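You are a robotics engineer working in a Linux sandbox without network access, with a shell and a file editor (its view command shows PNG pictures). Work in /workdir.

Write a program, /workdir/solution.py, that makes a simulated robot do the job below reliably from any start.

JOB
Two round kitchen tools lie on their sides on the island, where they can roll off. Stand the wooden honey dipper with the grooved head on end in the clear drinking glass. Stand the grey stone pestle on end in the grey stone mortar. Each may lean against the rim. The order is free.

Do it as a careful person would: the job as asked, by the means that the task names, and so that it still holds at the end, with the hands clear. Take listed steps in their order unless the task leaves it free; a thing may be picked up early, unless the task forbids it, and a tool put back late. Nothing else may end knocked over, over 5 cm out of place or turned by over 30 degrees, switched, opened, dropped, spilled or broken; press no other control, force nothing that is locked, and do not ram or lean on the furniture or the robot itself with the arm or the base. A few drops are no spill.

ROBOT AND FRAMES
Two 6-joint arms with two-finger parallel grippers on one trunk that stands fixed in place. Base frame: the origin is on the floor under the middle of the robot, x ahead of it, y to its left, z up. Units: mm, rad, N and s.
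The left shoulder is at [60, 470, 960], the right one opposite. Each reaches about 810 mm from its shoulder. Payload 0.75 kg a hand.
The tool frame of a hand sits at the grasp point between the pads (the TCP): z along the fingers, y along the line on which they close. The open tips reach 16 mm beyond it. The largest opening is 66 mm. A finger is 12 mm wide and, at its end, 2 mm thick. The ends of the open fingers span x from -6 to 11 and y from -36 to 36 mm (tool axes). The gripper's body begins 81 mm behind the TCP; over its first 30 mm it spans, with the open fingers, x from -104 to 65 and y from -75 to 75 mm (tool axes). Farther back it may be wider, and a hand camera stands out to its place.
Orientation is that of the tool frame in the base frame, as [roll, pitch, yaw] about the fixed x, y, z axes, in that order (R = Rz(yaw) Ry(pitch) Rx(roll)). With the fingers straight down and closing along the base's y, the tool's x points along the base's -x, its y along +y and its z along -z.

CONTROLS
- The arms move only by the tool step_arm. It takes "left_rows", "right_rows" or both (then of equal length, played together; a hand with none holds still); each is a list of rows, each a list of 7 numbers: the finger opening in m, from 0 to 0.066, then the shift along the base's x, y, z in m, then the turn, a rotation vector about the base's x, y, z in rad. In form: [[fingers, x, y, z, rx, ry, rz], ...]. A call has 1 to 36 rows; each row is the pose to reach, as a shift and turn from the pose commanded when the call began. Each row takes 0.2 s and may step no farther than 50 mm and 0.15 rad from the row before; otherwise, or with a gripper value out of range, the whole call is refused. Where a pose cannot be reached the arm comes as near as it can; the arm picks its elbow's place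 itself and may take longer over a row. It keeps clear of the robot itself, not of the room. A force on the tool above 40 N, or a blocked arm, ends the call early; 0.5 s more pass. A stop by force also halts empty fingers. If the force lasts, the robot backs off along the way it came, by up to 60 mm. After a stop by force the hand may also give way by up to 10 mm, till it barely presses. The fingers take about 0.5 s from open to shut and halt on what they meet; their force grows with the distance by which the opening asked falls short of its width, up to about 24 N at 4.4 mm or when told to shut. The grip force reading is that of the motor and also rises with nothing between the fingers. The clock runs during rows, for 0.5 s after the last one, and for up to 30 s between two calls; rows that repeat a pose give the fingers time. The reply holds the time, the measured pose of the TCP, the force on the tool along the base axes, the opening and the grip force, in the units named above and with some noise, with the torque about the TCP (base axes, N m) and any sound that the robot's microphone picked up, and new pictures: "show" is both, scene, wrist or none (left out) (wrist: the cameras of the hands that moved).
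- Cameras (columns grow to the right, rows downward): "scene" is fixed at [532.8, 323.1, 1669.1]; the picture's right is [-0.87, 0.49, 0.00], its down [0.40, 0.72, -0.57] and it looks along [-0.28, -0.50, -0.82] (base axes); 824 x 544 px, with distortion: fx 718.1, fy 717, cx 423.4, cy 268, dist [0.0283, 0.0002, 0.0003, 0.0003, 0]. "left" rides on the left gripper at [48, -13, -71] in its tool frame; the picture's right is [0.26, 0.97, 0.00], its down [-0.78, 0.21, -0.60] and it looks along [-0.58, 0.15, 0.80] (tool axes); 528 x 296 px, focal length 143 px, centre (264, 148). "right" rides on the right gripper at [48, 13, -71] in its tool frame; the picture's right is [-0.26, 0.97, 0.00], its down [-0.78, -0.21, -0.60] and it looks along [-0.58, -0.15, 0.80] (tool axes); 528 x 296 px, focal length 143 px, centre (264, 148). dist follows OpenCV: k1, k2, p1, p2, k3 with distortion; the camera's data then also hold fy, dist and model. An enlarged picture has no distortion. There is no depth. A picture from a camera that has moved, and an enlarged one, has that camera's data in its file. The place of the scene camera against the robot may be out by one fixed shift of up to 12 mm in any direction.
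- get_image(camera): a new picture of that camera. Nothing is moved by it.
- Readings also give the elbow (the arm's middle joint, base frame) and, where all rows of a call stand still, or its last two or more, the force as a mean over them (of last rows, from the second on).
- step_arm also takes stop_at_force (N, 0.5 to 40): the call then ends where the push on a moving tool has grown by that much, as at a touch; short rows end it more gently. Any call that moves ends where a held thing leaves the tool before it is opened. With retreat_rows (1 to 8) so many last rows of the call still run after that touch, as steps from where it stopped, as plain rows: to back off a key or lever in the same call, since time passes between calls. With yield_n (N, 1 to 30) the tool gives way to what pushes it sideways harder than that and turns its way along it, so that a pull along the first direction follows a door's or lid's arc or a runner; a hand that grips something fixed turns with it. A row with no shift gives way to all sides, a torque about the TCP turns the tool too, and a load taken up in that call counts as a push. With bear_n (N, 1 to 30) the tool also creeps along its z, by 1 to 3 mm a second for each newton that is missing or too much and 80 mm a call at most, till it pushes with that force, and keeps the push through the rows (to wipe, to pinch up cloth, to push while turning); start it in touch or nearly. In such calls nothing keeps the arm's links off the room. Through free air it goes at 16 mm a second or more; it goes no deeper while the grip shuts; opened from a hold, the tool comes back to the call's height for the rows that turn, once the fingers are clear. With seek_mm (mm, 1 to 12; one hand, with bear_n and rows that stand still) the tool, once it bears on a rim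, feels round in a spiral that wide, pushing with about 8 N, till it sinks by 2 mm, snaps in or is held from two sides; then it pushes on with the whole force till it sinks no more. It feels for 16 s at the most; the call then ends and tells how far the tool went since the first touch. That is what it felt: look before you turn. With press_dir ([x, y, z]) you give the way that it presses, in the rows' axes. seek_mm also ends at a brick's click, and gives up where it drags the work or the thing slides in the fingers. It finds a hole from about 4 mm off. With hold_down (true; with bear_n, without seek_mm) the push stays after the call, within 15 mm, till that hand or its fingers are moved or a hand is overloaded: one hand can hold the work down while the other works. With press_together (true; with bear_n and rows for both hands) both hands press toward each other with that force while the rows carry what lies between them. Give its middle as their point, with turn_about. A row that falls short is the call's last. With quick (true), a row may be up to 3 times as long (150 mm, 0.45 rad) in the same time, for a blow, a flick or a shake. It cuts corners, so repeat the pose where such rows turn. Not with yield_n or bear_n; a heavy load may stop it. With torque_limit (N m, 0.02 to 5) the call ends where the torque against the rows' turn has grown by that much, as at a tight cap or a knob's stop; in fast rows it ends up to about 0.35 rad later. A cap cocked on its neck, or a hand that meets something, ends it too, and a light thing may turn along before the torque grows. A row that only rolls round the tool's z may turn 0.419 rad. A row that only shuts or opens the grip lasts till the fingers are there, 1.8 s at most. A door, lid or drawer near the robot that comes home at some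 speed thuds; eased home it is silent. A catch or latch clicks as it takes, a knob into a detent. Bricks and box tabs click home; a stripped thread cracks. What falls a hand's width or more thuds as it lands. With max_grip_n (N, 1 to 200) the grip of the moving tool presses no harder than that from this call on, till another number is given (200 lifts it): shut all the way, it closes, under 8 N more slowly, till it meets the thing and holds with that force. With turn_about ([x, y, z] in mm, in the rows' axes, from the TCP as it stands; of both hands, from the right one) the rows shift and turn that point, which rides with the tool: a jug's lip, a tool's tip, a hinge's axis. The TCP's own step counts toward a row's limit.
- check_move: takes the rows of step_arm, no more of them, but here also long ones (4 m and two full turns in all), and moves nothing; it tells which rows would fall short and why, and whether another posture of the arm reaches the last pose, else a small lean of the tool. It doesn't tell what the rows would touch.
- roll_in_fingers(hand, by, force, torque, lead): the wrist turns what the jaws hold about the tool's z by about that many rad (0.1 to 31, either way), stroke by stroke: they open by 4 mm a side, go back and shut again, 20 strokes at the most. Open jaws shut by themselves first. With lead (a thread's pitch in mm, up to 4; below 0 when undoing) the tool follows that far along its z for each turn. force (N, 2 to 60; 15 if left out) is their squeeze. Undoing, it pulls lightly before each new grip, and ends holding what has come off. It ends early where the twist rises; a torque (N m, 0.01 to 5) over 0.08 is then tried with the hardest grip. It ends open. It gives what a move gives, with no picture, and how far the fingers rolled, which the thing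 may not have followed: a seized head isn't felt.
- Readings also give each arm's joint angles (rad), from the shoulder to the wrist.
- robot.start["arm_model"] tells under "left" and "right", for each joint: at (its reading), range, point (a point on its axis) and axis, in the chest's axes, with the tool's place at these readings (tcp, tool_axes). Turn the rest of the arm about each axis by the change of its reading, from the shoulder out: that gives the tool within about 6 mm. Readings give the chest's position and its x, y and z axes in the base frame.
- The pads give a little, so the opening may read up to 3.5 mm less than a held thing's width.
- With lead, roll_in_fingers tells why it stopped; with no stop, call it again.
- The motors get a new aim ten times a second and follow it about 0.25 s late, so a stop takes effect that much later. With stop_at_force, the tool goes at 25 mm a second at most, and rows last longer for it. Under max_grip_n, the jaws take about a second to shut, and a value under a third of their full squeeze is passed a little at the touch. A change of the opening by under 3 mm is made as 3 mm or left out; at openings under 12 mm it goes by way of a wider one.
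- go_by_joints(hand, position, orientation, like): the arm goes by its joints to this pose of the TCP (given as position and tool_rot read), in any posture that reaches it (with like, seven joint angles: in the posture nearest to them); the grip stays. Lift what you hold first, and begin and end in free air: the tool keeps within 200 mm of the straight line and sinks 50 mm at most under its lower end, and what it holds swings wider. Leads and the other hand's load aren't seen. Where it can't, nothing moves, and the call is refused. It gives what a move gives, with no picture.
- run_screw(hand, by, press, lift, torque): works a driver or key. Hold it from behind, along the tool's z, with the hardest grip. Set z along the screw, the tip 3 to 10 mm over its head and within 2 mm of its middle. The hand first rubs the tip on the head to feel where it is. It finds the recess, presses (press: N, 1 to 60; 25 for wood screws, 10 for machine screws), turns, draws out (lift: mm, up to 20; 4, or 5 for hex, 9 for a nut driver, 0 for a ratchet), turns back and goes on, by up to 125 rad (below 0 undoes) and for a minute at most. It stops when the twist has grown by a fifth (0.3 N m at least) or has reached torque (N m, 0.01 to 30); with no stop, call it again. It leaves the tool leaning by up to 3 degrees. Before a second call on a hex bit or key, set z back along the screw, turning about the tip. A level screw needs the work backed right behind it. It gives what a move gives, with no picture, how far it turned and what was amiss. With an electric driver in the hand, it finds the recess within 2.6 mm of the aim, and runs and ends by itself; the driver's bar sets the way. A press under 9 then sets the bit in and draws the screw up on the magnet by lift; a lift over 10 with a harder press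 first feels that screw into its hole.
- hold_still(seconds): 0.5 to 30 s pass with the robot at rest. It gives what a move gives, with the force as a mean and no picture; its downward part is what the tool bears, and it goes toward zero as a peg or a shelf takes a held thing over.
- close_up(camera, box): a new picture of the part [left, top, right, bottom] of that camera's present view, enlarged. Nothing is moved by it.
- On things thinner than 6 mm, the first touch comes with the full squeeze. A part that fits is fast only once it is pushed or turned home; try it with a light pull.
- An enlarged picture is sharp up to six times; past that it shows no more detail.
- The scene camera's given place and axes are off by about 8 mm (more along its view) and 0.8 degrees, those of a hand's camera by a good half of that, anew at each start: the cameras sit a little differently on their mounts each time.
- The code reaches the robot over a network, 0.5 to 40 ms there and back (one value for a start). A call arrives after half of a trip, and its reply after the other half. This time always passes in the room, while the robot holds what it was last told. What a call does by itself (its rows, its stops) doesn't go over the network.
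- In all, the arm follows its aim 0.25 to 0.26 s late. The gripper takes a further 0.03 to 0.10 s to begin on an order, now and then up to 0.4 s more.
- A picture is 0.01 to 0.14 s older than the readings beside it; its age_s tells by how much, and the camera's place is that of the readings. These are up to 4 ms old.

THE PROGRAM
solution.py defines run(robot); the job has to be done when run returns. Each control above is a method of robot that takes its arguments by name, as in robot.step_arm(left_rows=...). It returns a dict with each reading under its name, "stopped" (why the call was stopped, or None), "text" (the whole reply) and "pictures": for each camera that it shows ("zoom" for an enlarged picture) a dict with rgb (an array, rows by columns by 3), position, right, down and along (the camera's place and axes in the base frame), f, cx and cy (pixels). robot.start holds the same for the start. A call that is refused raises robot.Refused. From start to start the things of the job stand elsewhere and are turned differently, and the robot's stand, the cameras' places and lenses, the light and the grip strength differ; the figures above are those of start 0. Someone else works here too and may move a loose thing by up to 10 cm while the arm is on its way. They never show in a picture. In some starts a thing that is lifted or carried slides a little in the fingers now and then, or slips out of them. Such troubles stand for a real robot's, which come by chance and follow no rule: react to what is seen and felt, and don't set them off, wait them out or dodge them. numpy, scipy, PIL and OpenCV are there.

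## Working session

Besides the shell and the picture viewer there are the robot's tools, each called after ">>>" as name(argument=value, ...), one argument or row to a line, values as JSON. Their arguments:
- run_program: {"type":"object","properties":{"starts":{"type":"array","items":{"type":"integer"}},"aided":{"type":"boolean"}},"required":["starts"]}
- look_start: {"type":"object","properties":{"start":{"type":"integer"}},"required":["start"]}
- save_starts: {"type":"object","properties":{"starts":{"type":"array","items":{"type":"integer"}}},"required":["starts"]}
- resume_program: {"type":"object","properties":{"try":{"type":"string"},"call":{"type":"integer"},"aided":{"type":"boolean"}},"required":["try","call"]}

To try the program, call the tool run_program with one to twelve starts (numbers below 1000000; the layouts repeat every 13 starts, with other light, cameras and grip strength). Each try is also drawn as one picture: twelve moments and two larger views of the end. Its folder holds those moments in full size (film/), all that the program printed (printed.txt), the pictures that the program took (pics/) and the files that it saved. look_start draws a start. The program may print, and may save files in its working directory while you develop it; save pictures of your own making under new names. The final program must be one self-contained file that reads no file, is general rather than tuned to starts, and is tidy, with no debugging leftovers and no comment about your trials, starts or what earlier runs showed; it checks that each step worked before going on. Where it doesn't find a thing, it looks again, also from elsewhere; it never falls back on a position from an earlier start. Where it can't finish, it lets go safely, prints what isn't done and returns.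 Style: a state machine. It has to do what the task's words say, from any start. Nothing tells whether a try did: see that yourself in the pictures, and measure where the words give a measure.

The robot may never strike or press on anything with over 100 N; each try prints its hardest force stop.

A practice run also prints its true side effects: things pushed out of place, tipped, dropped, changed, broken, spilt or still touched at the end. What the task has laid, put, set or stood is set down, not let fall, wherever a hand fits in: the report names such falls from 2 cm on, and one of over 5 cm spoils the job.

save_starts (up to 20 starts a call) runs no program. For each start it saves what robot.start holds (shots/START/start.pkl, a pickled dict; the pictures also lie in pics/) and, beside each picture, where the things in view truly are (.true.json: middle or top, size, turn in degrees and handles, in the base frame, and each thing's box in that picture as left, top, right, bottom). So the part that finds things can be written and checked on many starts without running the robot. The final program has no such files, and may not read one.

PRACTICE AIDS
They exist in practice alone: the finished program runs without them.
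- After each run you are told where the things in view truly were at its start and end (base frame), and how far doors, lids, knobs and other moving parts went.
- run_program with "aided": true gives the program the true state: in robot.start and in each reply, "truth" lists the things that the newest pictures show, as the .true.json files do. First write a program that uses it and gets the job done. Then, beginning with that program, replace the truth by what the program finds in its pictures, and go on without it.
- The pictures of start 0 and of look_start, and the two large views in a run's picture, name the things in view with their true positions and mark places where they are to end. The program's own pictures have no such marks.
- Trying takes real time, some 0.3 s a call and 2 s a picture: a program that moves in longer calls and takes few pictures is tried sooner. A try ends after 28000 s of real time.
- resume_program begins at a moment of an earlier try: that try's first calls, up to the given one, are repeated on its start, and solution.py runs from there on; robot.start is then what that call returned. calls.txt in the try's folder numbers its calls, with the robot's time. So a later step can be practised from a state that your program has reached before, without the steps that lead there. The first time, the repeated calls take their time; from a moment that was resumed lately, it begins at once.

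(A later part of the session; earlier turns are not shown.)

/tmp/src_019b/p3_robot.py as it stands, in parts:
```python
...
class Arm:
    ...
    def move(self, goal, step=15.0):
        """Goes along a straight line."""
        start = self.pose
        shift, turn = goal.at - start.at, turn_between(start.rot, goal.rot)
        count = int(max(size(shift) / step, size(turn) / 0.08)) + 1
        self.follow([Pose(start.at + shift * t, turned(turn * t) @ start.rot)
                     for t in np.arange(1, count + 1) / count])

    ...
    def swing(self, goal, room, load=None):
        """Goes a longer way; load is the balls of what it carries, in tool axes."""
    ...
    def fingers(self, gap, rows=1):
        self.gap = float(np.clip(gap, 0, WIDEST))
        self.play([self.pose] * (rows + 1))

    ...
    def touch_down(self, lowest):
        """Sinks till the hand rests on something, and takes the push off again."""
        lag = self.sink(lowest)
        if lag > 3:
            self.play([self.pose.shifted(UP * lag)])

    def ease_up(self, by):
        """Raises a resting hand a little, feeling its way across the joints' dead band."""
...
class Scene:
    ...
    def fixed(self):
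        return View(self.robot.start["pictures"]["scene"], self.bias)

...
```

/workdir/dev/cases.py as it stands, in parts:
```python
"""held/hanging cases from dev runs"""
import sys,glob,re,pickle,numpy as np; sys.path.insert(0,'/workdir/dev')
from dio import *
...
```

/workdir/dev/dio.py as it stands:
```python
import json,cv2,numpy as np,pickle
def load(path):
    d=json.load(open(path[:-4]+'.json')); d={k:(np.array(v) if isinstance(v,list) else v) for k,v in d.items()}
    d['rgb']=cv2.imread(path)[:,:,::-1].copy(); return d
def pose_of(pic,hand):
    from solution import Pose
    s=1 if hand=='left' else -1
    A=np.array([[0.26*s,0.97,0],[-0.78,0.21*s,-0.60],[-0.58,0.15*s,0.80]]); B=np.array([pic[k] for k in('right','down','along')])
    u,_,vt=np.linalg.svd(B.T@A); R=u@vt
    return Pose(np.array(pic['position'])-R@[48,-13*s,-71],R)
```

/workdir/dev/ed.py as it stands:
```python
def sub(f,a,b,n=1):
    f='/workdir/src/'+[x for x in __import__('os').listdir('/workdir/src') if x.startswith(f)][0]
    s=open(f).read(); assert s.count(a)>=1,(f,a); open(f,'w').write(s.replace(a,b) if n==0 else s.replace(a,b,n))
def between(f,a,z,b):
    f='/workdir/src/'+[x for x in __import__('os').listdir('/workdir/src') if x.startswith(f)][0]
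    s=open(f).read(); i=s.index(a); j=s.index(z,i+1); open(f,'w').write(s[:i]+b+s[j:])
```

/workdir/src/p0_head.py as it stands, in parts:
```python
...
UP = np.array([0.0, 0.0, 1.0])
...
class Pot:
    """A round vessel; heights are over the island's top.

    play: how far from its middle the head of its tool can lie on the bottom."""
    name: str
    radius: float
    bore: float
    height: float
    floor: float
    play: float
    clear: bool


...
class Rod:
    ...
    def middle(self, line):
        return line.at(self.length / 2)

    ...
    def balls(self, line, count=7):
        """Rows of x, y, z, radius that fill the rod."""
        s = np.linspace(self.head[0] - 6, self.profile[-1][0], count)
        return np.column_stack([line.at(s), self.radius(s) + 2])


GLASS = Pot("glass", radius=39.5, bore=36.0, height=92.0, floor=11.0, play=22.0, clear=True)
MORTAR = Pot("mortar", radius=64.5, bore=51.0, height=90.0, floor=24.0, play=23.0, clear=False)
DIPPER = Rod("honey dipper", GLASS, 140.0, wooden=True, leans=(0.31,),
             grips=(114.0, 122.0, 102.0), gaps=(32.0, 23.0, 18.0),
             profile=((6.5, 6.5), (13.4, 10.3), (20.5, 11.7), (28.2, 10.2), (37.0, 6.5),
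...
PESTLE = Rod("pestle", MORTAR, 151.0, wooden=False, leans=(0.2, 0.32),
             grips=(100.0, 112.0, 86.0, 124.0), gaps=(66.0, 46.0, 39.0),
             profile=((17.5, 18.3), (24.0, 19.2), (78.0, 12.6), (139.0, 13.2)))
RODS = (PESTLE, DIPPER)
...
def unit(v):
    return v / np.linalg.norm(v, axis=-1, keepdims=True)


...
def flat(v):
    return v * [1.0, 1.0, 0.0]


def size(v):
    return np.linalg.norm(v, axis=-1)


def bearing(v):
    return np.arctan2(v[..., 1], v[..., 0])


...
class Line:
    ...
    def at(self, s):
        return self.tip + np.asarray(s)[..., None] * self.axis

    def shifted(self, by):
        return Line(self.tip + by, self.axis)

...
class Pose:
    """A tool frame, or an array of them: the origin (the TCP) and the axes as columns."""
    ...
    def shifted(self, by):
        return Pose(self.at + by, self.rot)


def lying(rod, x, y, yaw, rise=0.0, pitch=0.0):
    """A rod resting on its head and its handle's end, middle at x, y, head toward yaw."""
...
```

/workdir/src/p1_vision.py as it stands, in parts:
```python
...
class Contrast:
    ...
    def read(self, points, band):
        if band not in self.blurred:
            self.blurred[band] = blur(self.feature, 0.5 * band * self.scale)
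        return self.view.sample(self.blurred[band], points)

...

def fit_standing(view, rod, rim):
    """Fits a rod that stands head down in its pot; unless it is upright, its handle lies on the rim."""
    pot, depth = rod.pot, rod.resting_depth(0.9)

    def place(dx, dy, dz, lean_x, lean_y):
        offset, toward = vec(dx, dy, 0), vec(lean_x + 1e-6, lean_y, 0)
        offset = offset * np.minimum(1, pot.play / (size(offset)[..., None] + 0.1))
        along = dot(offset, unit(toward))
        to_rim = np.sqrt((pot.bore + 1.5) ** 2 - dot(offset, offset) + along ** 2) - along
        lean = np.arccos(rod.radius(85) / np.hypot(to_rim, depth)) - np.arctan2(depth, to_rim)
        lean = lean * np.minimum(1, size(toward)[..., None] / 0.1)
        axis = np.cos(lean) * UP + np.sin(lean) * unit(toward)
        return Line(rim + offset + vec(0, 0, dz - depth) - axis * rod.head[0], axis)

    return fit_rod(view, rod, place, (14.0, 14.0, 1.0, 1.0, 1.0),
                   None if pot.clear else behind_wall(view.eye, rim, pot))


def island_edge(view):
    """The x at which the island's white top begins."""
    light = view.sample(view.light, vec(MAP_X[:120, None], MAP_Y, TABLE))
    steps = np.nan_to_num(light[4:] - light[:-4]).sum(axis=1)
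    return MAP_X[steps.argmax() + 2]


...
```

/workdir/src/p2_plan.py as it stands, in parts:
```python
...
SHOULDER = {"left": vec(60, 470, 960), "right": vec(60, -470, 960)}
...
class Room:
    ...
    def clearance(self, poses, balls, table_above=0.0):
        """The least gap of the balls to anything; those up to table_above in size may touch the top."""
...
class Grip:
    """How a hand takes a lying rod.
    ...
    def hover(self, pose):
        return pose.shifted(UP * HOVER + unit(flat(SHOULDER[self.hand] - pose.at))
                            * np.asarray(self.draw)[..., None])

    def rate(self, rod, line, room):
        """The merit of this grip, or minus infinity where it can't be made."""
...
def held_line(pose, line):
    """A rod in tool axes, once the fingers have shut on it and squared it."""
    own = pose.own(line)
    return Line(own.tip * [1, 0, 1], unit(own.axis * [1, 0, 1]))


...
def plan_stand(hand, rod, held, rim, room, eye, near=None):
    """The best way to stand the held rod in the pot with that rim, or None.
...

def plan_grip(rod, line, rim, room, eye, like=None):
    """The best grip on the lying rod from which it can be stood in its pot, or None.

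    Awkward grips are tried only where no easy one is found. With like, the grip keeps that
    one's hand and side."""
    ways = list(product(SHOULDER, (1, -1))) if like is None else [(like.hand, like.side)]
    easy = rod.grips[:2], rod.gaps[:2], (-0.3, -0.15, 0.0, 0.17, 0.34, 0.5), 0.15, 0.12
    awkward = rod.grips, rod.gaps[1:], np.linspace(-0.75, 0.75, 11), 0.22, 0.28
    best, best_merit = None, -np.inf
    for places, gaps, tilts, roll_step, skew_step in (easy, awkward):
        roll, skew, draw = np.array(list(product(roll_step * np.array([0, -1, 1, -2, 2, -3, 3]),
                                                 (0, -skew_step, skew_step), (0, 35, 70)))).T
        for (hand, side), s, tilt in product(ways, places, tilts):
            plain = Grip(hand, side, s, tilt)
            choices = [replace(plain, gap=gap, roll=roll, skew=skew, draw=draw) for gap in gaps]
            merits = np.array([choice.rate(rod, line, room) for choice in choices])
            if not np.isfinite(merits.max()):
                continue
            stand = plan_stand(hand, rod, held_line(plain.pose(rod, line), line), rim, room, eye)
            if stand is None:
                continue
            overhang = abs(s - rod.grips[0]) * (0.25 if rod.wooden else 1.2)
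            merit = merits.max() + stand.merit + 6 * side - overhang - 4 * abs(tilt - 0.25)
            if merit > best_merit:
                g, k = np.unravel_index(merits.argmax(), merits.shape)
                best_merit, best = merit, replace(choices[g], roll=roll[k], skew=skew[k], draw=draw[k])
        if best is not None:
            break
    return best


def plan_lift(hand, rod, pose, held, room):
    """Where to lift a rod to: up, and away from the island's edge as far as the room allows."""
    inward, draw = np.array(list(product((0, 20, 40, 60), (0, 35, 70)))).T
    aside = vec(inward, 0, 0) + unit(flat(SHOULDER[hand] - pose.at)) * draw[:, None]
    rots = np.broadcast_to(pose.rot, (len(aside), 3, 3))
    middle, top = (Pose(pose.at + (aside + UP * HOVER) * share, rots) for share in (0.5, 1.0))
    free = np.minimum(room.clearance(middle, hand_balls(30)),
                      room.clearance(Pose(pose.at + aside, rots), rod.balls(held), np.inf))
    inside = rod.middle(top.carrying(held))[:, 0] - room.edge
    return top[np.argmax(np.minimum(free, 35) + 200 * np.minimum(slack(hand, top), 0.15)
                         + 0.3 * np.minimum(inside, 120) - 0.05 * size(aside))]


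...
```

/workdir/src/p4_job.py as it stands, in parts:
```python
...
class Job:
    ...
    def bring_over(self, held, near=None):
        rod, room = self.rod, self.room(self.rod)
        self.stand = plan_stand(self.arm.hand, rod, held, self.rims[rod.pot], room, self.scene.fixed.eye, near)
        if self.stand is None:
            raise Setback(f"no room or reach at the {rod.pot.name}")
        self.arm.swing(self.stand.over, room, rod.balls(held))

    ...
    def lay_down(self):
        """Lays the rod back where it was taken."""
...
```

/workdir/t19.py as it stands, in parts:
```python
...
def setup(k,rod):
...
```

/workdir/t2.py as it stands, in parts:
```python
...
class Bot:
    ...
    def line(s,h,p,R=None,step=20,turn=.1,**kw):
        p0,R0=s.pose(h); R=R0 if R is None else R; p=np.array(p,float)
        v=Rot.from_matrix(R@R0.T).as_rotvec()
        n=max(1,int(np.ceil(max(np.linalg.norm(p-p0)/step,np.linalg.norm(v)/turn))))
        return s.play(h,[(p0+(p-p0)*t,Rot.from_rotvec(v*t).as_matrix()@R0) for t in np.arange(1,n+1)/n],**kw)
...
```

```bash
cd /workdir && cat src/p4_job.py
```

```text
# ---------------------------------------------------------------- the job

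TRIES, MOST_FUMBLES = 12, 40
LOOKOUTS = [vec(x, y, TABLE) for y in (0, -200, 200, -400, 400) for x in (370, 510)]


def first_sure(fits):
    """The first of the (thing, support) pairs that is sure, else the best that is seen."""
    best = None, SEEN
    for fit in fits:
        if fit[1] > SURE:
            return fit
        best = max(best, fit, key=lambda pair: pair[1])
    return best


class Job:
    """The state machine: each state is a method that returns the next one."""

    def __init__(self, robot):
        self.robot, self.scene = robot, Scene(robot)
        self.arms = {hand: Arm(robot, hand) for hand in SHOULDER}
        self.overview, self.edge = self.scene.fixed, 0.0
        self.clutter = np.full((len(MAP_X), len(MAP_Y)), 500.0)
        self.rims, self.lying, self.standing, self.glimpsed = {}, {}, {}, {}
        self.searched, self.taken, self.released = set(), set(), set()
        self.tries, self.trouble = Counter(), {}
        self.rod = self.grip = self.stand = self.arm = self.held = self.hanging = self.mismatch = None
        self.fumbles, self.felt = 0, 0.0

    def run(self):
        state = self.survey
        while state is not None and self.fumbles < MOST_FUMBLES:
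            try:
                state = state()
            except (Setback, self.robot.Refused) as setback:
                print(f"{state.__name__}: {setback}")
                self.trouble[self.rod] = str(setback)
                self.fumbles += 1
                state = self.recover
        self.report()

    def report(self):
        for rod in RODS:
            if rod in self.standing:
                print(f"The {rod.name} stands in the {rod.pot.name}.")
            else:
                print(f"NOT DONE: the {rod.name} is not seen standing in the {rod.pot.name}"
                      f" ({self.trouble.get(rod, 'not reached')}).")

    def room(self, without=None):
        posts = [(*rim, pot.radius) for pot, rim in self.rims.items()]
        for rod, line in {**self.lying, **self.standing}.items():
            if rod is not without:
                posts += [(x, y, z + r, r) for x, y, z, r in rod.balls(line)]
        return Room(np.array(posts), self.clutter, self.edge)

    def holding(self):
        return self.held is not None and self.arm.opening > self.rod.radius(120) * 0.8

    def correct_bias(self, by):
        """Shifts the scene camera, and with it all that was found in its pictures."""
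        self.scene.bias, self.edge = self.scene.bias + by, self.edge + by[0]
        self.rims = {pot: rim + by for pot, rim in self.rims.items()}
        for lines in (self.lying, self.standing):
            lines.update({rod: line.shifted(by) for rod, line in lines.items()})

    # ------------------------------------------------------------ finding things

    def find_pot(self, pot, view, closer, hidden=None):
        """The middle of the pot's rim, or None; closer(point) gives the picture to measure in."""
        def guesses():
            if pot in self.rims:
                yield self.rims[pot]
            yield from guess_pots(view, pot)

        needed, spread = SEEN if hidden is None else PARTLY_SEEN, pot.radius / 5.5
        fits = (fit_pot(closer(guess), pot, guess, spread, hidden) for guess in guesses() if view.shows(guess))
        return next((rim for rim, support in fits if support > needed), None)

    def find_lying(self, rod, view, closer, hidden):
        def fits():
            for guess in guess_rods(view, rod):
                near = closer(rod.middle(guess))
                turned_round = lying(rod, *rod.middle(guess)[:2], bearing(guess.axis))
                line, support = max((fit_lying(near, rod, line, (10.0, 0.12, 1.0, 0.01), hidden)
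                                     for line in (guess, turned_round)), key=lambda fit: fit[1])
                if all(size(flat(rod.middle(line) - rim)) > pot.bore for pot, rim in self.rims.items()):
                    yield line, support

        return first_sure(fits())

    def find_rod(self, rod, view):
        """Notes where the scene camera shows the rod: standing in its pot, or lying."""
        for places in (self.standing, self.lying, self.glimpsed):
            places.pop(rod, None)
        rim = self.rims.get(rod.pot)
        upright, support = None, 0.0
        if rod in self.taken and rim is not None:
            upright, support = fit_standing(self.scene.zoom(rim), rod, rim)
            support += 0.12 if rod in self.released else -0.2
        if support < 0.95:
            mortar = self.rims.get(MORTAR)
            line, rival = self.find_lying(rod, view, self.scene.zoom,
                                          None if mortar is None else behind_wall(view.eye, mortar, MORTAR))
            if rival > support:
                if line is not None:
                    (self.lying if rival > SURE else self.glimpsed)[rod] = line
                return
        self.standing[rod] = upright

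    def look_for(self, things, arm):
        """Notes those of the things that this hand's camera shows clearly."""
        view = arm.look()
        covered = behind_fingers(view, arm.pose, arm.opening)
        for thing in things:
            if isinstance(thing, Pot):
                rim = self.find_pot(thing, view, lambda _: view, covered)
                if rim is not None:
                    self.rims[thing] = rim
            else:
                line, support = self.find_lying(thing, view, lambda _: view, covered)
                if support > SURE:
                    self.lying[thing] = line
                    self.searched.add(thing)

    def missing(self):
        return ([pot for pot in (MORTAR, GLASS) if pot not in self.rims]
                + [rod for rod in RODS if rod not in self.lying and rod not in self.standing])

    def sight(self, spread, allowed):
        """Looks at the lying rod from the hand. Returns whether it lies where it was thought to."""
        rod, arm, view = self.rod, self.arm, self.arm.look()
        thought = self.lying[rod]
        line, support = fit_lying(view, rod, thought, (spread, 0.12, 4.0, 0.04),
                                  behind_fingers(view, arm.pose, arm.opening))
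        if support < (SURE if self.tries[rod] <= TRIES // 2 else SEEN):
            raise Setback(f"the {rod.name} is not under the hand")
        shift = flat(line.at(self.grip.s) - thought.at(self.grip.s))
        if size(shift) > allowed or line.axis @ thought.axis < np.cos(0.25):
            if rod not in self.searched:
                self.mismatch = rod, thought, shift
                return False
        elif rod not in self.searched:
            self.correct_bias(shift)
        self.lying[rod] = line
        return True

    def look_at_hold(self, needed=LIKELY):
        """Measures, with the hand's own camera, how the rod sits in the fingers."""
        rod, arm = self.rod, self.arm
        if not self.holding():
            raise Setback(f"the {rod.name} has left the fingers")
        held, support = fit_held(arm.look(), rod, arm.pose, arm.opening + 2, self.held)
        if support > needed:
            self.held = held

    def look_at_hanging(self):
        """Measures the held rod and its pot's rim in one scene picture. Returns the rod's place."""
        rod, arm, pot = self.rod, self.arm, self.rod.pot
        view, pose = self.scene.zoom(self.rims[pot] + UP * 40, 135.0), arm.pose

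        def covered(points):
            return screened(points, view.eye, arm.hand, pose, arm.opening)

        rim, support = fit_pot(view, pot, self.rims[pot], 5.0, covered)
        if support < SEEN:
            rim = self.find_pot(pot, self.scene.look(), self.scene.zoom, covered)
        if rim is not None:
            self.rims[pot] = rim
        walled = behind_wall(view.eye, self.rims[pot], pot)
        hidden = covered if pot.clear else lambda points: covered(points) | walled(points)
        self.hanging, support = fit_hanging(view, rod, pose, self.held, hidden)
        if support < SEEN or size(np.cross(PAD - self.hanging.tip, self.hanging.axis)) > 36:
            raise Setback(f"the {rod.name} is not seen in the fingers")
        return pose.carrying(self.hanging)

    def grip_for(self, rod, like=None):
        return plan_grip(rod, self.lying[rod], self.rims[rod.pot], self.room(rod), self.scene.fixed.eye, like)

    def bring_over(self, held, near=None):
        rod, room = self.rod, self.room(self.rod)
        self.stand = plan_stand(self.arm.hand, rod, held, self.rims[rod.pot], room, self.scene.fixed.eye, near)
        if self.stand is None:
            raise Setback(f"no room or reach at the {rod.pot.name}")
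        self.arm.swing(self.stand.over, room, rod.balls(held))

    # ------------------------------------------------------------ states

    def survey(self):
        """With both arms aside, finds the pots and the rods in the scene picture."""
        for arm in self.arms.values():
            arm.park(self.room())
        view = self.overview = self.scene.look()
        for pot in (MORTAR, GLASS):
            rim = self.find_pot(pot, view, self.scene.zoom)
            self.rims.pop(pot, None)
            if rim is not None:
                self.rims[pot] = rim
        for rod in RODS:
            self.find_rod(rod, view)
        self.searched.clear()
        self.clutter, self.edge = clutter_gaps(view, self.room().posts), island_edge(view)
        if self.mismatch is not None:
            (rod, thought, shift), self.mismatch = self.mismatch, None
            if rod in self.lying and size(self.lying[rod].tip - thought.tip) < 6 and size(shift) < 70:
                self.correct_bias(shift)
        return self.search if self.missing() else self.choose

    def search(self):
        """Looks from the hands for what the scene camera doesn't show clearly."""
        places = [rod.middle(line) for rod, line in self.glimpsed.items()]
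        if MORTAR in self.rims:
            rim, eye = self.rims[MORTAR], self.scene.fixed.eye
            places.append(rim + (rim - eye) * MORTAR.height / (eye[2] - rim[2]))
        for place in places + LOOKOUTS:
            wanted = [thing for thing in self.missing() if self.tries[thing] < TRIES]
            lookout = plan_lookout(place, self.room()) if wanted else None
            if lookout is not None:
                arm = self.arms[lookout[0]]
                arm.swing(lookout[1], self.room())
                self.look_for(wanted, arm)
                arm.park(self.room())
        for thing in self.missing():
            self.tries[thing] += TRIES // 3
            self.trouble[thing] = "not found"
            if thing in self.glimpsed:
                self.lying[thing] = self.glimpsed[thing]
                self.searched.add(thing)
        self.clutter = clutter_gaps(self.overview, self.room().posts)
        return self.choose

    def choose(self):
        """Picks a rod that still lies, and a grip for it."""
        for rod in RODS:
            if rod in self.lying and rod.pot in self.rims and self.tries[rod] < TRIES:
                grip = self.grip_for(rod)
                if grip is not None:
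                    self.rod, self.grip, self.arm = rod, grip, self.arms[grip.hand]
                    self.tries[rod] += 1
                    return self.approach
                self.trouble[rod] = "no room or reach to take it"
        if any(self.tries[thing] < TRIES for thing in self.missing()):
            return self.survey
        return None

    def approach(self):
        """Hovers over the rod and makes sure that it is still there."""
        rod, arm, grip = self.rod, self.arm, self.grip
        arm.gap = grip.gap
        arm.swing(grip.hover(grip.pose(rod, self.lying[rod])), self.room())
        if not self.sight(18.0, 20.0):
            return self.survey
        grip = self.grip_for(rod, like=grip)
        if grip is None:
            return self.survey
        self.grip, arm.gap = grip, grip.gap
        return self.aim

    def aim(self):
        """Comes down close over the rod and looks once more."""
        self.arm.move(self.grip.pose(self.rod, self.lying[self.rod]).shifted(UP * LOW))
        return self.straddle if self.sight(8.0, 22.0) else self.survey

    def straddle(self):
        """Feels for the island's top with the open fingers, till the handle lies midway between them."""
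        rod, arm, grip = self.rod, self.arm, self.grip
        arm.gap = grip.gap
        for _ in range(3):
            line = self.lying[rod]
            pose = grip.pose(rod, line).shifted(UP * grip.early(rod))
            arm.move(pose.shifted(UP * 22))
            arm.bring(PAD, pose.to_base(PAD) + UP * 10)
            arm.touch_down(pose.at[2] - 18)
            self.felt = arm.pose.at[2] - pose.at[2]
            view = arm.look(UP * -self.felt)
            seen, support = fit_lying(view, rod, line, (4.0, 0.05, 1.0, 0.02),
                                      behind_fingers(view, arm.pose, arm.opening))
            arm.ease_up(1.8)
            across = unit(np.cross(UP, line.axis))
            off = (seen.at(grip.s) - line.at(grip.s)) @ across if support > SURE else 0.0
            if abs(off + (pose.at - arm.pose.at) @ across) < (4.0 if rod.wooden else 9.0):
                break
            self.lying[rod] = line.shifted(across * off)
        if self.felt > 17:
            raise Setback("the fingers don't get down to the island")
        return self.grasp

    def grasp(self):
        """Narrows the fingers just over the island's top, and shuts them on the handle."""
        rod, arm, grip, line = self.rod, self.arm, self.grip, self.lying[self.rod]
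        level_shut, width = grip.pose(rod, line).at[2], 2 * rod.radius(grip.s)
        arm.sink(level_shut + self.felt + grip.early(rod) + 1.5)
        arm.fingers(width + 7)
        if arm.opening > width + 11 and grip.gap > width + 12:
            arm.fingers(grip.gap)
            self.grip = replace(grip, gap=width + 12)
            return self.aim
        lowest = level_shut + self.felt + (-0.8 if rod.wooden else 3.0)
        arm.sink(lowest)
        if arm.pose.at[2] > lowest + 5:
            raise Setback(f"a finger rests on the {rod.name}")
        arm.fingers(0, rows=3)
        if not 0.5 * width < arm.opening < width + 7:
            raise Setback(f"the fingers missed the handle of the {rod.name}")
        self.held, self.fumbles = held_line(Pose(arm.pose.at - UP * self.felt, arm.pose.rot), line), 0
        self.taken.add(rod)
        self.released.discard(rod)
        return self.lift

    def lift(self):
        """Lifts the rod off the island and looks how it sits in the fingers."""
        arm = self.arm
        goal = plan_lift(arm.hand, self.rod, arm.pose, self.held, self.room(self.rod))
        arm.move(arm.pose.shifted(UP * 15), step=8.0)
        arm.move(goal, step=12.0)
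        self.look_at_hold(SEEN)
        return self.carry

    def carry(self):
        """Turns the rod head down over its pot."""
        self.bring_over(self.held)
        return self.line_up

    def line_up(self):
        """Brings the head over the pot's middle, at the lean with which the rod is to go in."""
        rod, arm = self.rod, self.arm
        for _ in range(4):
            self.look_at_hold()
            line = self.look_at_hanging()
            aside = size(flat(line.at(rod.head[0]) - self.rims[rod.pot]))
            if aside < 20 and abs(line.lean - self.stand.lean) < 0.1:
                return self.lower
            self.bring_over(self.hanging, near=arm.pose)
        raise Setback(f"the {rod.name} doesn't come to hang over the {rod.pot.name}")

    def lower(self):
        """Lowers the head through the rim and makes sure that it is inside."""
        rod, arm, pot = self.rod, self.arm, self.rod.pot
        head, above = self.hanging.at(rod.head[0]), self.rims[pot] + UP * rod.head[0]
        arm.bring(head, above + UP * 22)
        for depth in (12.0, pot.height - pot.floor - 30):
            arm.descend(arm.pose.shifted(above - UP * depth - arm.pose.to_base(head)), step=8.0)
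        self.look_at_hold()
        line = self.look_at_hanging()
        if size(flat(line.at(rod.head[0]) - self.rims[pot])) > pot.bore - 5 or line.axis[2] < 0.8:
            raise Setback(f"the {rod.name} didn't go into the {pot.name}")
        return self.sound

    def sound(self):
        """Touches the pot's bottom: its height tells how far along the camera's view the rod truly is."""
        rod, arm = self.rod, self.arm
        head = self.hanging.at(rod.head[0])
        bottom = self.rims[rod.pot][2] - rod.resting_depth(arm.pose.carrying(self.hanging).axis[2])
        arm.touch_down(arm.pose.at[2] - arm.pose.to_base(head)[2] + bottom - 24)
        ray = arm.pose.to_base(head) - self.scene.fixed.eye
        lower = arm.pose.to_base(head)[2] - bottom
        if lower > 26:
            raise Setback(f"the {rod.name} doesn't get down into the {rod.pot.name}")
        self.hanging = self.hanging.shifted(-ray * lower / ray[2] @ arm.pose.rot)
        arm.move(arm.pose.shifted(UP * 14), step=5.0)
        return self.set_down

    def set_down(self):
        """Moves the handle up to the rim and sets the head on the bottom."""
        rod, arm = self.rod, self.arm
        goal = seated(rod, self.hanging, arm.pose.rot, self.rims[rod.pot])
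        arm.bring(PAD, goal.to_base(PAD) + UP * 14, step=5.0)
        arm.touch_down(goal.at[2] - 8)
        return self.release

    def release(self):
        """Eases the fingers open and draws them off the rod."""
        arm, width = self.arm, self.arm.opening
        self.standing[self.rod] = arm.pose.carrying(self.hanging)
        self.lying.pop(self.rod)
        self.released.add(self.rod)
        self.held = None
        arm.fingers(width + 5, rows=2)
        arm.fingers(width + 18)
        arm.move(arm.pose.shifted(withdrawal(arm.pose)), step=10.0)
        arm.rise(TABLE + 200)
        return self.survey

    def recover(self):
        """After a setback: a rod that is still held is tried again or laid back; empty fingers open."""
        if self.holding() and self.fumbles < 6:
            return self.back_off
        self.held = None
        if self.arm is not None and self.arm.gap < self.grip.gap:
            self.arm.ease_up(2.0)
            self.arm.fingers(self.grip.gap)
        return self.survey

    def back_off(self):
        """Takes the held rod up, clear of the rims."""
        lowest = self.arm.pose.carrying(self.held).tip[2]
        self.arm.rise(self.arm.pose.at[2] + TABLE + self.rod.pot.height + 30 - lowest)
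        return self.carry if self.fumbles < 3 else self.lay_down

    def lay_down(self):
        """Lays the rod back where it was taken."""
        rod, arm = self.rod, self.arm
        pose = self.grip.pose(rod, self.lying[rod])
        arm.swing(self.grip.hover(pose), self.room(rod), rod.balls(self.held))
        arm.move(pose.shifted(UP * 15), step=8.0)
        arm.touch_down(pose.at[2] - 3)
        self.held = None
        arm.fingers(self.grip.gap)
        return self.survey


def run(robot):
    Job(robot).run()
```

```bash
cd /workdir && cat dev/ed.py && cat dev/trace.py && cat t31.py && cat t19.py && ls runs | tail -30
```

```text
def sub(f,a,b,n=1):
    f='/workdir/src/'+[x for x in __import__('os').listdir('/workdir/src') if x.startswith(f)][0]
    s=open(f).read(); assert s.count(a)>=1,(f,a); open(f,'w').write(s.replace(a,b) if n==0 else s.replace(a,b,n))
def between(f,a,z,b):
    f='/workdir/src/'+[x for x in __import__('os').listdir('/workdir/src') if x.startswith(f)][0]
    s=open(f).read(); i=s.index(a); j=s.index(z,i+1); open(f,'w').write(s[:i]+b+s[j:])


# ======== dev tracing (not part of the final program)
import pickle as _pk, time as _tm, traceback as _tb
_LOG=[]; _TR={}; _J=[None]; _N=[0]
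def _say(*a):
    t=' '.join(str(np.round(x,2).tolist()) if isinstance(x,(np.ndarray,np.floating,float)) else str(x) for x in a)
    open('trace.txt','a').write(t+'\n')
class _Spy:
    def __init__(s,r): s._r=r; s.start=r.start; s.Refused=r.Refused
    def __getattr__(s,n):
        def f(**kw):
            r=getattr(s._r,n)(**kw); _N[0]+=1
            for t in r.get('truth') or []:
                if 'centre' in t: _TR[t['name']]=t
            _LOG.append((n,kw,{k:v for k,v in r.items() if k not in('pictures','text')}))
            if n=='step_arm':
                h='left' if 'left_rows' in kw else 'right'; rows=kw[h+'_rows']
                _say('   ',_N[0],'t',r['time_s'],h[0],len(rows),'rows',np.round(np.array(rows[-1][:4])*1000,0),'->',r[h+'_position'],'F',r[h+'_force'],'op',r[h+'_opening'],(r['stopped'] or '')[-45:],'SHORT '+r['text'][:300].replace('\n',' ') if 'short' in r['text'] else '',*[k for k in kw if 'rows' not in k])
            elif r.get('pictures'): _say('   ',_N[0],n,kw)
            return r
        return f
_K=[0]
def _draw(view,pts,name,sup):
    im=np.ascontiguousarray(view.rgb.astype(np.uint8)[:,:,::-1])
    for u in view.project(pts).reshape(-1,2):
        if np.abs(u).max()<5000: cv2.circle(im,tuple(u.round().astype(int).tolist()),1 if im.shape[1]<600 else 2,(0,0,255),-1)
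    t=f'{_K[0]} c{_N[0]} {name} {sup:.2f}'; k=im.shape[1]/700; cv2.putText(im,t,(4,int(26*k)),0,k,(0,0,0),5); cv2.putText(im,t,(4,int(26*k)),0,k,(0,255,255),2)
    cv2.imwrite(f'fit{_K[0]:03d}_{name}.jpg',im); _K[0]+=1
def _wrapfit(name):
    f=globals()[name]
    def g(view,thing,*a,**k):
        r,sup=f(view,thing,*a,**k)
        if isinstance(thing,Pot):
            _draw(view,r+thing.radius*level(np.arange(0,6.3,.12)),name[4:],sup); t=_TR.get('tumbler' if thing.clear else 'mortar')
            _say('  fit',_K[0]-1,name,thing.name,r.round(),'sup',sup,'err',(r-t['centre'])[:2].round() if t else '')
        else:
            line=a[0].carrying(r) if name in('fit_held','fit_hanging') else r; t=_TR.get(thing.name)
            _draw(view,rod_outline(thing,Line(line.tip[None],line.axis[None]),view.eye)[0],name[4:],sup)
            x=('s %.0f z0 %.0f tilt %.0f'%((PAD-r.tip)@r.axis,r.at((PAD-r.tip)@r.axis)[2],np.degrees(np.arcsin(-r.axis[2])))) if name in('fit_held','fit_hanging') else ''
            if name=='fit_lying' and a[1][0]==4.0: _say('  lateral',(r.at(_J[0].grip.s)-a[0].at(_J[0].grip.s))@unit(np.cross(UP,a[0].axis)),'hand',(_J[0].grip.pose(thing,a[0]).at-_J[0].arm.pose.at)@unit(np.cross(UP,a[0].axis)),'sup',sup)
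            if name=='fit_hanging': _say('  hangoff',(a[0].carrying(r).at((PAD-a[1].tip)@a[1].axis)-a[0].carrying(a[1]).at((PAD-a[1].tip)@a[1].axis)).round(),size(np.cross(PAD-r.tip,r.axis)).round())
            _say('  fit',_K[0]-1,name,thing.name,thing.middle(line).round(),'yaw %.0f lean %.0f'%(np.degrees(bearing(-line.axis)),np.degrees(np.arccos(line.axis[2]))),x,'sup',sup,'err',(thing.middle(line)-t['centre']).round() if t else '')
        return r,sup
    globals()[name]=g
for _n in('fit_pot','fit_lying','fit_held','fit_hanging','fit_standing'): _wrapfit(_n)
def _wrapstate(name):
    f=getattr(Job,name)
    def g(self):
        _say('STATE',name,self.rod and self.rod.name,self.grip if name=='approach' else '','bias',self.scene.bias.round())
        try:
            h=self.hanging; r=f(self)
            if name=='sound': _say('  sounded',(self.arm.pose.rot@(self.hanging.tip-h.tip)).round())
            if name=='straddle': _say('  felt',self.felt)
            return r
        except Exception as e: _say('  !!',repr(e)); raise
    g.__name__=name; setattr(Job,name,g)
for _n in[n for n in 'survey search choose approach aim straddle sound grasp lift set_down carry line_up lower release recover lay_down back_off'.split() if hasattr(Job,n)]: _wrapstate(_n)
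_dsc=Arm.descend
def _descend(self,goal,step):
    try: _dsc(self,goal,step)
    finally: _say('  resid',(self.pose.at-goal.at).round())
Arm.descend=_descend
_rel=Job.release
def _true(j,tag):
    r=j.robot.close_up(camera='scene',box=[100,100,800,544]); T={t['name']:t for t in r.get('truth') or []}
    p,m=T.get(j.rod.name),T.get('mortar') or _TR.get('mortar')
    if not p or j.rod.wooden: return
    th=np.radians(p['tilt']-90); ax=UP*np.cos(th)-level(np.radians(p['yaw']))*np.sin(th); h=np.array(p['centre'])-ax*55.5-vec(*m['centre'][:2],924); d=unit(flat(ax))
    _say('  TRUE',tag,'off %.0f side %.0f z %.1f lean %.0f'%(h@d,np.cross(d,h)[2],h[2],np.degrees(th)))
def _release(self):
    if not self.rod.wooden: _true(self,'before')
    r=_rel(self)
    if not self.rod.wooden: _true(self,'after')
    return r
_release.__name__='release'; Job.release=_release
def run(robot):
    try:
        j=_J[0]=Job(_Spy(robot)); j.run()
        print({r.name[:3]:int(np.degrees(np.arccos(l.axis[2]))) for r,l in j.standing.items()},'cpu %.0f'%_tm.process_time())
    except Exception: _say(_tb.format_exc()); print(_tb.format_exc()[-500:])
    finally: _pk.dump(_LOG,open('log.pkl','wb'))
import glob,re,pickle,os,sys,numpy as np
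sys.path.insert(0,'dev')
from dio import *
from solution import *
from multiprocessing import Pool
J=[]
for run in sorted(glob.glob('runs/01[2-7]_*')+glob.glob('runs/024_*')):
    T=open(run+'/trace.txt').read().split('\n'); LOG=pickle.load(open(run+'/log.pkl','rb'))
    pics=[p for p in sorted(glob.glob(run+'/pics/*.png'),key=lambda p:int(os.path.basename(p).split('_')[0])) if not os.path.basename(p).startswith('000')]
    k=-1; tr={}; last={}
    for l in T:
        w=l.split()
        if len(w)>1 and w[0].isdigit() and w[1] in('close_up','get_image'):
            k+=1; tr.update({t['name']:t for t in LOG[int(w[0])-1][2].get('truth') or [] if 'centre' in t})
        elif 'fit_standing' in l:
            m=re.search(r'(pestle|dipper) (\[.*?\]) yaw (\S+) lean (\d+) +sup (\S+)',l); name='pestle' if m[1]=='pestle' else 'honey dipper'
            if tr[name]['centre'][2]>950: last[name]=(run,name,pics[k],tr[name],float(m[4]),float(m[5]),tr['mortar' if name=='pestle' else 'tumbler'])
    J+=last.values()
def job(j):
    run,name,pic,t,old,oldsup,pot=j; rod=PESTLE if name=='pestle' else DIPPER; v=View(load(pic))
    c=v.eye+v.axes[2]*0; ray=v.axes.T@np.r_[(v.extent/2-v.centre)/v.focal,1]; g=v.eye+ray*(990-v.eye[2])/ray[2]
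    rim,s=max((fit_pot(v,rod.pot,x,12.) for x in(g,vec(*pot['centre'][:2],990))),key=lambda f:f[1])
    L,sup=fit_standing(v,rod,rim); th=np.radians(abs(t['tilt']-90)); a=UP*np.cos(th)-level(np.radians(t['yaw']))*np.sin(th)
    e=(L.at(125)-rim)-(np.array(t['centre'])+a*(125-rod.length/2)-vec(*pot['centre'][:2],TABLE+rod.pot.height))
    return abs(t['tilt']-90),np.degrees(L.lean),old,sup,oldsup,size(e)
if __name__=='__main__':
    R=np.array(Pool(2).map(job,J)); N=np.array([j[1] for j in J])
    for n in('pestle','honey dipper'):
        r=R[N==n]; print(n,len(r),'new err',np.percentile(r[:,1]-r[:,0],[0,10,50,90,100]).round(),'old',np.percentile(r[:,2]-r[:,0],[0,10,50,90,100]).round(),'sup',np.percentile(r[:,3],[0,10,50]).round(2),np.percentile(r[:,4],[0,10,50]).round(2),'handle err',np.percentile(r[:,5],[50,90,100]).round())
    r=R[N=='pestle']; print([(int(a),int(b),int(e)) for a,b,_,_,_,e in r if max(a,b)>33])
import sys,time,glob; sys.path.insert(0,'dev')
from dio import *; from layouts import layout
from multiprocessing import Pool
exec(''.join(open(f).read() for f in sorted(glob.glob('src/p[012]*.py'))))
def setup(k,rod):
    s=k%13; rng=np.random.default_rng(k)
    o=layout(s); eye=np.array(pickle.load(open(f'shots/{s}/start.pkl','rb'))['pictures']['scene']['position'])
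    pots={GLASS:vec(*o['tumbler'][0][:2],992),MORTAR:vec(*o['mortar'][0][:2],990)}
    L={r:lying(r,*o[r.name][0][:2],np.radians(o[r.name][1])) for r in RODS}
    posts=[(*c,p.radius) for p,c in pots.items()]+[(x,y,z+r,r) for k in RODS if k is not rod for x,y,z,r in k.balls(L[k])]
    room=Room(np.array(posts),np.hypot(MAP_X[:,None]-706,MAP_Y+46)-95,270)
    while 1:
        d=level(rng.uniform(0,7))[:2]*rng.uniform(50,100); line=lying(rod,*(np.array(o[rod.name][0][:2])+d),np.radians(o[rod.name][1])+rng.normal()*.2)
        if rod.balls(line)[:,0].min()>280 and room.clearance(Pose(np.zeros(3),np.eye(3)),rod.balls(line),99)>0: break
    return line,pots[rod.pot],room,eye
def one(a):
    k,rod=a[0],RODS[a[1]]; line,rim,room,eye=setup(k,rod); t=time.process_time(); g=plan_grip(rod,line,rim,room,eye); t=time.process_time()-t
    awk=g is None or g.gap not in rod.gaps or t>1.2
    if g is None: print(k%13,rod.name[:3],rod.middle(line)[:2].round(),'%.0f'%np.degrees(bearing(-line.axis)),g and [g.hand[0],g.side,*[round(float(x),2) for x in(g.s,g.tilt,g.gap,g.roll,g.skew,g.draw)]],'%.1fs'%t,flush=True)
    return g is None
with Pool(2) as p: R=p.map(one,list(product(range(390),(0,1))))
print(sum(R),len(R))
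018_start100
018_start101
018_start102
018_start103
018_start104
018_start105
018_start106
018_start107
018_start108
018_start109
018_start110
018_start111
019_start68
020_start68
021_start68
022_start68
023_start68
024_start102
024_start109
024_start68
024_start71
024_start72
024_start73
024_start74
024_start75
024_start76
024_start77
024_start78
024_start79
025_start73
```

```bash
cd /workdir && cp -r src /tmp/src_025 && cat > /tmp/e1.py <<'EOF'
import sys; sys.path.insert(0,'/workdir/dev')
from ed import *
old=open('/tmp/src_019/p1_vision.py').read()
i=old.index('def fit_standing'); j=old.index('def island_edge')
between('p1','def fit_standing','def island_edge',old[i:j])
sub('p0','''    """A round vessel; heights are over the island's top.

    play: how far from its middle the head of its tool can lie on the bottom."""''','''    """A round vessel; heights are over the island's top."""''')
sub('p0','    play: float\n','')
sub('p0',' play=22.0,',''); sub('p0',' play=23.0,','')
sub('p0','grips=(114.0, 122.0, 102.0)','grips=(114.0, 122.0, 102.0, 70.0)')
sub('p0','grips=(100.0, 112.0, 86.0, 124.0)','grips=(100.0, 112.0, 86.0, 124.0, 68.0)')
between('p2','def plan_grip','def plan_lift','''def plan_grip(rod, line, rim, room, eye, like=None):
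    """The best grip on the lying rod, or None.

    Awkward grips are tried only where no easy one is found. One from which the rod can't be stood
    in its pot comes last: it serves to lay the rod elsewhere. With like, the grip keeps that one's
    hand and side."""
    ways = list(product(SHOULDER, (1, -1))) if like is None else [(like.hand, like.side)]
    easy = rod.grips[:2], rod.gaps[:2], (-0.3, -0.15, 0.0, 0.17, 0.34, 0.5), 0.15, 0.12
    awkward = rod.grips, rod.gaps[1:], np.linspace(-0.75, 0.75, 11), 0.22, 0.28
    best, best_rank = None, (False, -np.inf)
    for places, gaps, tilts, roll_step, skew_step in (easy, awkward):
        roll, skew, draw = np.array(list(product(roll_step * np.array([0, -1, 1, -2, 2, -3, 3]),
                                                 (0, -skew_step, skew_step), (0, 35, 70)))).T
        for (hand, side), s, tilt in product(ways, places, tilts):
            plain = Grip(hand, side, s, tilt)
            choices = [replace(plain, gap=gap, roll=roll, skew=skew, draw=draw) for gap in gaps]
            merits = np.array([choice.rate(rod, line, room) for choice in choices])
            if not np.isfinite(merits.max()):
                continue
            stand = plan_stand(hand, rod, held_line(plain.pose(rod, line), line), rim, room, eye)
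            if stand is None:
                rank = False, merits.max() + 6 * side - 0.2 * s - 10 * abs(tilt)
            else:
                overhang = abs(s - rod.grips[0]) * (0.25 if rod.wooden else 1.2)
                rank = True, merits.max() + stand.merit + 6 * side - overhang - 4 * abs(tilt - 0.25)
            if rank > best_rank:
                g, k = np.unravel_index(merits.argmax(), merits.shape)
                best_rank, best = rank, replace(choices[g], roll=roll[k], skew=skew[k], draw=draw[k])
        if best_rank[0]:
            break
    return best


def plan_spot(grip, rod, line, room):
    """A free place in easy reach to lay a rod that was taken from line, its head toward the shoulder."""
    def merit(spot):
        free = room.clearance(Pose(np.zeros(3), np.eye(3)), rod.balls(spot), np.inf)
        facing = spot.axis @ unit(flat(spot.tip - SHOULDER[grip.hand]))
        return (grip.rate(rod, spot, room) + min(free, 70) + 20 * facing + 10 * spot.axis @ line.axis
                + 0.5 * min(spot.at([0, rod.length])[:, 0].min() - room.edge, 70)
                - 0.05 * size(rod.middle(spot) - rod.middle(line)))

    return max((lying(rod, room.edge + inward, rod.middle(line)[1] + aside, yaw) for inward, aside, yaw
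                in product((110, 150), range(-200, 201, 50), np.radians(range(0, 360, 30)))), key=merit)


''')
between('p4','    def lay_down','\n\ndef run','''    def lay_down(self):
        """Lays the rod down where it is easy to take anew."""
        rod, arm, room = self.rod, self.arm, self.room(self.rod)
        grip = replace(self.grip, roll=0.0, skew=0.0, draw=0.0)
        self.lying[rod] = plan_spot(grip, rod, self.lying[rod], room)
        pose = grip.pose(rod, self.lying[rod])
        arm.swing(grip.hover(pose), room, rod.balls(self.held))
        arm.move(pose.shifted(UP * 15), step=8.0)
        arm.touch_down(pose.at[2] - 10)
        self.held = None
        arm.ease_up(1.0)
        arm.fingers(grip.gap)
        return self.survey
''')
between('p4','    def bring_over','    # ------------------------------------------------------------ states','''    def bring_over(self, held, near=None):
        """Takes the held rod to hang over its pot. Returns whether there is room and reach for that."""
        rod, room = self.rod, self.room(self.rod)
        self.stand = plan_stand(self.arm.hand, rod, held, self.rims[rod.pot], room, self.scene.fixed.eye, near)
        if self.stand is not None:
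            self.arm.swing(self.stand.over, room, rod.balls(held))
        return self.stand is not None

''')
sub('p4','''        """Turns the rod head down over its pot."""
        self.bring_over(self.held)
        return self.line_up''','''        """Turns the rod head down over its pot, if that can be done from this grip."""
        return self.line_up if self.bring_over(self.held) else self.lay_down''')
sub('p4','''            self.bring_over(self.hanging, near=arm.pose)
''','''            if not self.bring_over(self.hanging, near=arm.pose):
                break
''')
EOF
python /tmp/e1.py && ./build.sh && cat > t32.py <<'EOF'
import sys,time,glob; sys.path.insert(0,'dev')
from dio import *; from layouts import layout
from multiprocessing import Pool
exec(''.join(open(f).read() for f in sorted(glob.glob('src/p[012]*.py'))))
exec(open('t19.py').read().split('def one')[0].split('def setup')[1].join(['def setup','']))
def one(a):
    k,rod=a[0],RODS[a[1]]; line,rim,room,eye=setup(k,rod)
    if k==-2: line=lying(rod,594,-186,bearing(-line.axis))
    g=plan_grip(rod,line,rim,room,eye)
    st=g and plan_stand(g.hand,rod,held_line(g.pose(rod,line),line),rim,room,eye)
    if st is None:
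        out=[k%13,rod.name[:3],rod.middle(line)[:2].round(),'%.0f'%np.degrees(bearing(-line.axis)),g and [g.hand[0],g.side,*[round(float(x),2) for x in(g.s,g.tilt,g.gap,g.roll,g.skew,g.draw)]]]
        if g:
            t=time.process_time(); sp=plan_spot(replace(g,roll=0.,skew=0.,draw=0.),rod,line,room); t=time.process_time()-t
            g2=plan_grip(rod,sp,rim,room,eye); st2=g2 and plan_stand(g2.hand,rod,held_line(g2.pose(rod,sp),sp),rim,room,eye)
            out+=['->',rod.middle(sp)[:2].round(),'%.0f'%np.degrees(bearing(-sp.axis)),st2 is not None,'%.1fs'%t]
        print(*out,flush=True)
    return g is None
with Pool(2) as p: R=p.map(one,list(product(list(range(390))+list(range(401,1400,13)),(0,1))))
print(sum(R),len(R))
EOF
timeout 570 python t32.py
```

```text
1504 solution.py
11 pes [ 547. -229.] 177 ['r', -1, 100.0, -0.15, 46.0, -0.66, 0.28, 35.0] -> [ 420. -229.] -120 True 0.2s
9 hon [ 413. -123.] -141 ['r', 1, 114.0, 0.0, 23.0, 0.45, 0.12, 35.0] -> [ 380. -123.] -120 True 0.2s
5 pes [ 458. -120.] 74 ['r', 1, 68.0, -0.15, 39.0, -0.44, 0.0, 35.0] -> [ 420. -320.] 180 True 0.2s
11 pes [ 567. -182.] -162 ['r', 1, 68.0, -0.6, 46.0, 0.22, 0.0, 0.0] -> [ 420. -232.] -120 True 0.2s
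11 pes [ 571. -190.] -171 ['r', 1, 68.0, -0.75, 46.0, 0.22, 0.0, 0.0] -> [ 420. -240.] -120 True 0.2s
11 pes [ 593. -199.] -175 ['r', 1, 68.0, -0.45, 46.0, 0.22, 0.0, 35.0] -> [ 380. -249.] -120 True 0.2s
11 pes [ 601. -193.] 164 ['r', 1, 68.0, -0.45, 46.0, 0.0, 0.0, 35.0] -> [ 420. -193.] 180 True 0.2s
11 pes [ 597. -181.] -173 ['r', 1, 68.0, -0.45, 46.0, 0.0, -0.28, 35.0] -> [ 420. -181.] 180 True 0.2s
11 pes [ 586. -171.] -152 ['r', 1, 100.0, -0.45, 46.0, 0.0, 0.0, 35.0] -> [ 420. -221.] -150 True 0.2s
11 pes [ 491. -254.] -167 ['r', 1, 68.0, -0.15, 39.0, 0.44, 0.0, 0.0] -> [ 420. -204.] -150 True 0.2s
11 pes [ 563. -177.] -176 ['r', 1, 68.0, -0.3, 46.0, 0.0, 0.0, 35.0] -> [ 420. -227.] -150 True 0.2s
11 pes [ 595. -231.] 168 ['r', 1, 68.0, -0.75, 39.0, 0.44, 0.0, 0.0] -> [ 420. -181.] 180 True 0.2s
11 pes [ 595. -165.] 176 ['r', 1, 68.0, -0.45, 46.0, -0.22, -0.28, 35.0] -> [ 420. -215.] -150 True 0.2s
11 pes [ 563. -240.] 176 ['r', -1, 100.0, -0.15, 46.0, -0.66, 0.28, 35.0] -> [ 420. -190.] 180 True 0.2s
11 pes [ 581. -182.] -170 ['r', 1, 68.0, -0.3, 46.0, 0.0, 0.0, 35.0] -> [ 420. -182.] 180 True 0.2s
11 pes [ 567. -180.] 175 ['r', 1, 68.0, -0.3, 46.0, 0.0, 0.0, 35.0] -> [ 420. -230.] -150 True 0.2s
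11 pes [ 593. -200.] -159 ['r', 1, 68.0, -0.3, 39.0, 0.22, 0.0, 35.0] -> [ 380. -250.] -120 True 0.2s
11 pes [ 488. -129.] -164 ['r', 1, 100.0, 0.15, 39.0, -0.66, -0.28, 35.0] -> [ 380. -279.] -120 True 0.2s
11 pes [ 578. -165.] -155 ['r', -1, 124.0, -0.15, 46.0, 0.66, -0.28, 35.0] -> [ 380. -265.] -120 True 0.2s
0 934
```

```bash
cd /workdir && cat runs/024_start102/calls.txt | head -30 && grep -E "STATE|!!" runs/024_start102/trace.txt | head -20 | cut -c1-200; cat dev/fault.py; cat dev/sum.py; cat dev/tr.sh
```

```text
1 5.8 s step_arm
2 8.2 s step_arm
3 8.2 s get_image
4 8.4 s close_up
5 8.7 s close_up
6 11.3 s close_up
7 12.1 s close_up
8 15.5 s close_up
9 24.4 s step_arm
10 27.4 s step_arm
11 27.4 s get_image
12 29.5 s step_arm
13 29.6 s get_image
14 31.9 s step_arm
15 39.6 s step_arm
16 42.3 s step_arm
17 42.4 s get_image
18 42.4 s close_up
19 42.6 s close_up
20 45.4 s close_up
21 48.8 s close_up
22 58.4 s step_arm
23 58.5 s get_image
24 60.6 s step_arm
25 60.7 s get_image
26 61.9 s step_arm
27 62.8 s step_arm
28 64.0 s step_arm
29 65.1 s step_arm
30 66.2 s step_arm
STATE survey None  bias [0.0, 0.0, 0.0]
STATE choose None  bias [0.0, 0.0, 0.0]
STATE approach pestle Grip(hand='right', side=-1, s=100.0, tilt=-0.15, gap=66.0, roll=np.float64(-0.15), skew=np.float64(0.0), draw=np.float64(35.0)) bias [0.0, 0.0, 0.0]
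STATE aim pestle  bias [-9.0, -2.0, 0.0]
  !! Setback('the pestle is not under the hand')
STATE recover pestle  bias [-9.0, -2.0, 0.0]
STATE survey pestle  bias [-9.0, -2.0, 0.0]
STATE choose pestle  bias [-9.0, -2.0, 0.0]
STATE approach honey dipper Grip(hand='right', side=1, s=114.0, tilt=0.34, gap=32.0, roll=np.float64(0.3), skew=np.float64(0.0), draw=np.float64(35.0)) bias [-9.0, -2.0, 0.0]
STATE aim honey dipper  bias [-17.0, -0.0, 0.0]
STATE straddle honey dipper  bias [-15.0, -5.0, 0.0]
STATE grasp honey dipper  bias [-15.0, -5.0, 0.0]
STATE lift honey dipper  bias [-15.0, -5.0, 0.0]
STATE carry honey dipper  bias [-15.0, -5.0, 0.0]
STATE line_up honey dipper  bias [-15.0, -5.0, 0.0]
STATE lower honey dipper  bias [-15.0, -5.0, 0.0]
STATE sound honey dipper  bias [-15.0, -5.0, 0.0]
STATE set_down honey dipper  bias [-15.0, -5.0, 0.0]
STATE release honey dipper  bias [-15.0, -5.0, 0.0]
STATE survey honey dipper  bias [-15.0, -5.0, 0.0]

_run0=run
def run(robot):
    d=[t for t in robot.start['truth'] if t['name']=='honey dipper'][0]; x=round(d['centre'][0]) ,round(d['yaw'])
    if x[1]==-57:   # finger past the edge
        object.__setattr__(DIPPER,'gaps',(48.,48.,48.)); r0=Grip.rate
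        Grip.rate=lambda s,rod,line,room: r0(s,rod,line,replace(room,edge=0))
    elif x[1] in(94,-65):   # pot believed elsewhere
        l0=Job.lift; done=set()
        def lift(self):
            r=l0(self)
            if self.rod not in done: done.add(self.rod); self.rims[self.rod.pot]=self.rims[self.rod.pot]+(vec(-55,50,0) if x[1]==94 else vec(-30,-75,0))
            return r
        lift.__name__='lift'; Job.lift=lift
    else:   # scene camera misses things
        f0=Job.find_pot; g0=Job.find_lying
        def fp(self,pot,view,closer,hidden=None):
            if not self.taken and view.rgb.shape[1]>600 and pot is (GLASS if x[1]==-82 else MORTAR): return None
            return f0(self,pot,view,closer,hidden)
        def fl(self,rod,view,closer,hidden):
            if view.rgb.shape[1]>600 and rod not in self.taken and x[1]==75: return None,SEEN
            return g0(self,rod,view,closer,hidden)
        Job.find_pot=fp; Job.find_lying=fl
    _run0(robot)
import sys,glob,pickle,numpy as np,re
for run in sorted(sum([glob.glob(f'/workdir/runs/{a}*') for a in sys.argv[1:]],[])):
    T=open(run+'/trace.txt').read().split('\n'); st=''; out=[]; z=None
    for l in T:
        w=l.split()
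        if l.startswith('STATE'):
            st=w[1]; rod=w[2][:3]
            if st=='straddle': out.append('|'+rod)
            if st=='search': out.append('SEARCH')
            if st=='release': out.append('rel' + ('(touch)' if touched else '(free)'))
            touched=False
        elif 'fit_held' in l or 'fit_hanging' in l:
            m=re.search(r'lean (\d+) s (\d+) z0 (\S+) tilt (\S+) sup (\S+) err (.*)',l); e=m[6].replace('.0','').replace(' ','')
            if 'fit_hanging' in l: out.append(f'L{m[1]}{e}')
            elif st=='lift': out.append(f's{m[2]}t{m[4]}/{m[5]}')
        elif 'lateral' in l: out.append(f'lat{float(w[1])+float(w[3]):.0f}/{w[5][1:]}')
        elif w[:1]==['felt']: out.append(f'f{float(w[1]):.0f}')
        elif 'TRUE' in l: out.append(f'<o{w[3]},{w[5]} z{w[7]} l{w[9]}>')
        elif 'sounded' in l: out.append('S'+l[10:].replace('.0','').replace(' ',''))
        elif '!!' in l: out.append('!'+st)
        elif ' 1 rows' in l and st=='set_down': touched=True
        if 'SHORT' in l: out.append('SHORT')
    print(run.split('start')[1],' '.join(out))
#!/bin/bash
# condensed trace
sed -e '/get_image/d;/close_up/d' -e 's/np.float64//g;s/\.0\([],]\)/\1/g;s/ rows / /;s/honey dipper/dip/;s/  */ /g;s/, /,/g' /workdir/runs/$1/trace.txt | awk '/STATE survey/{sv=1} /STATE choose/{sv=0} !(sv && /fit_(pot|lying)/ && (/sup 0\.[0-6]/ || /fit_pot/))' | cut -c1-${2:-140}
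```

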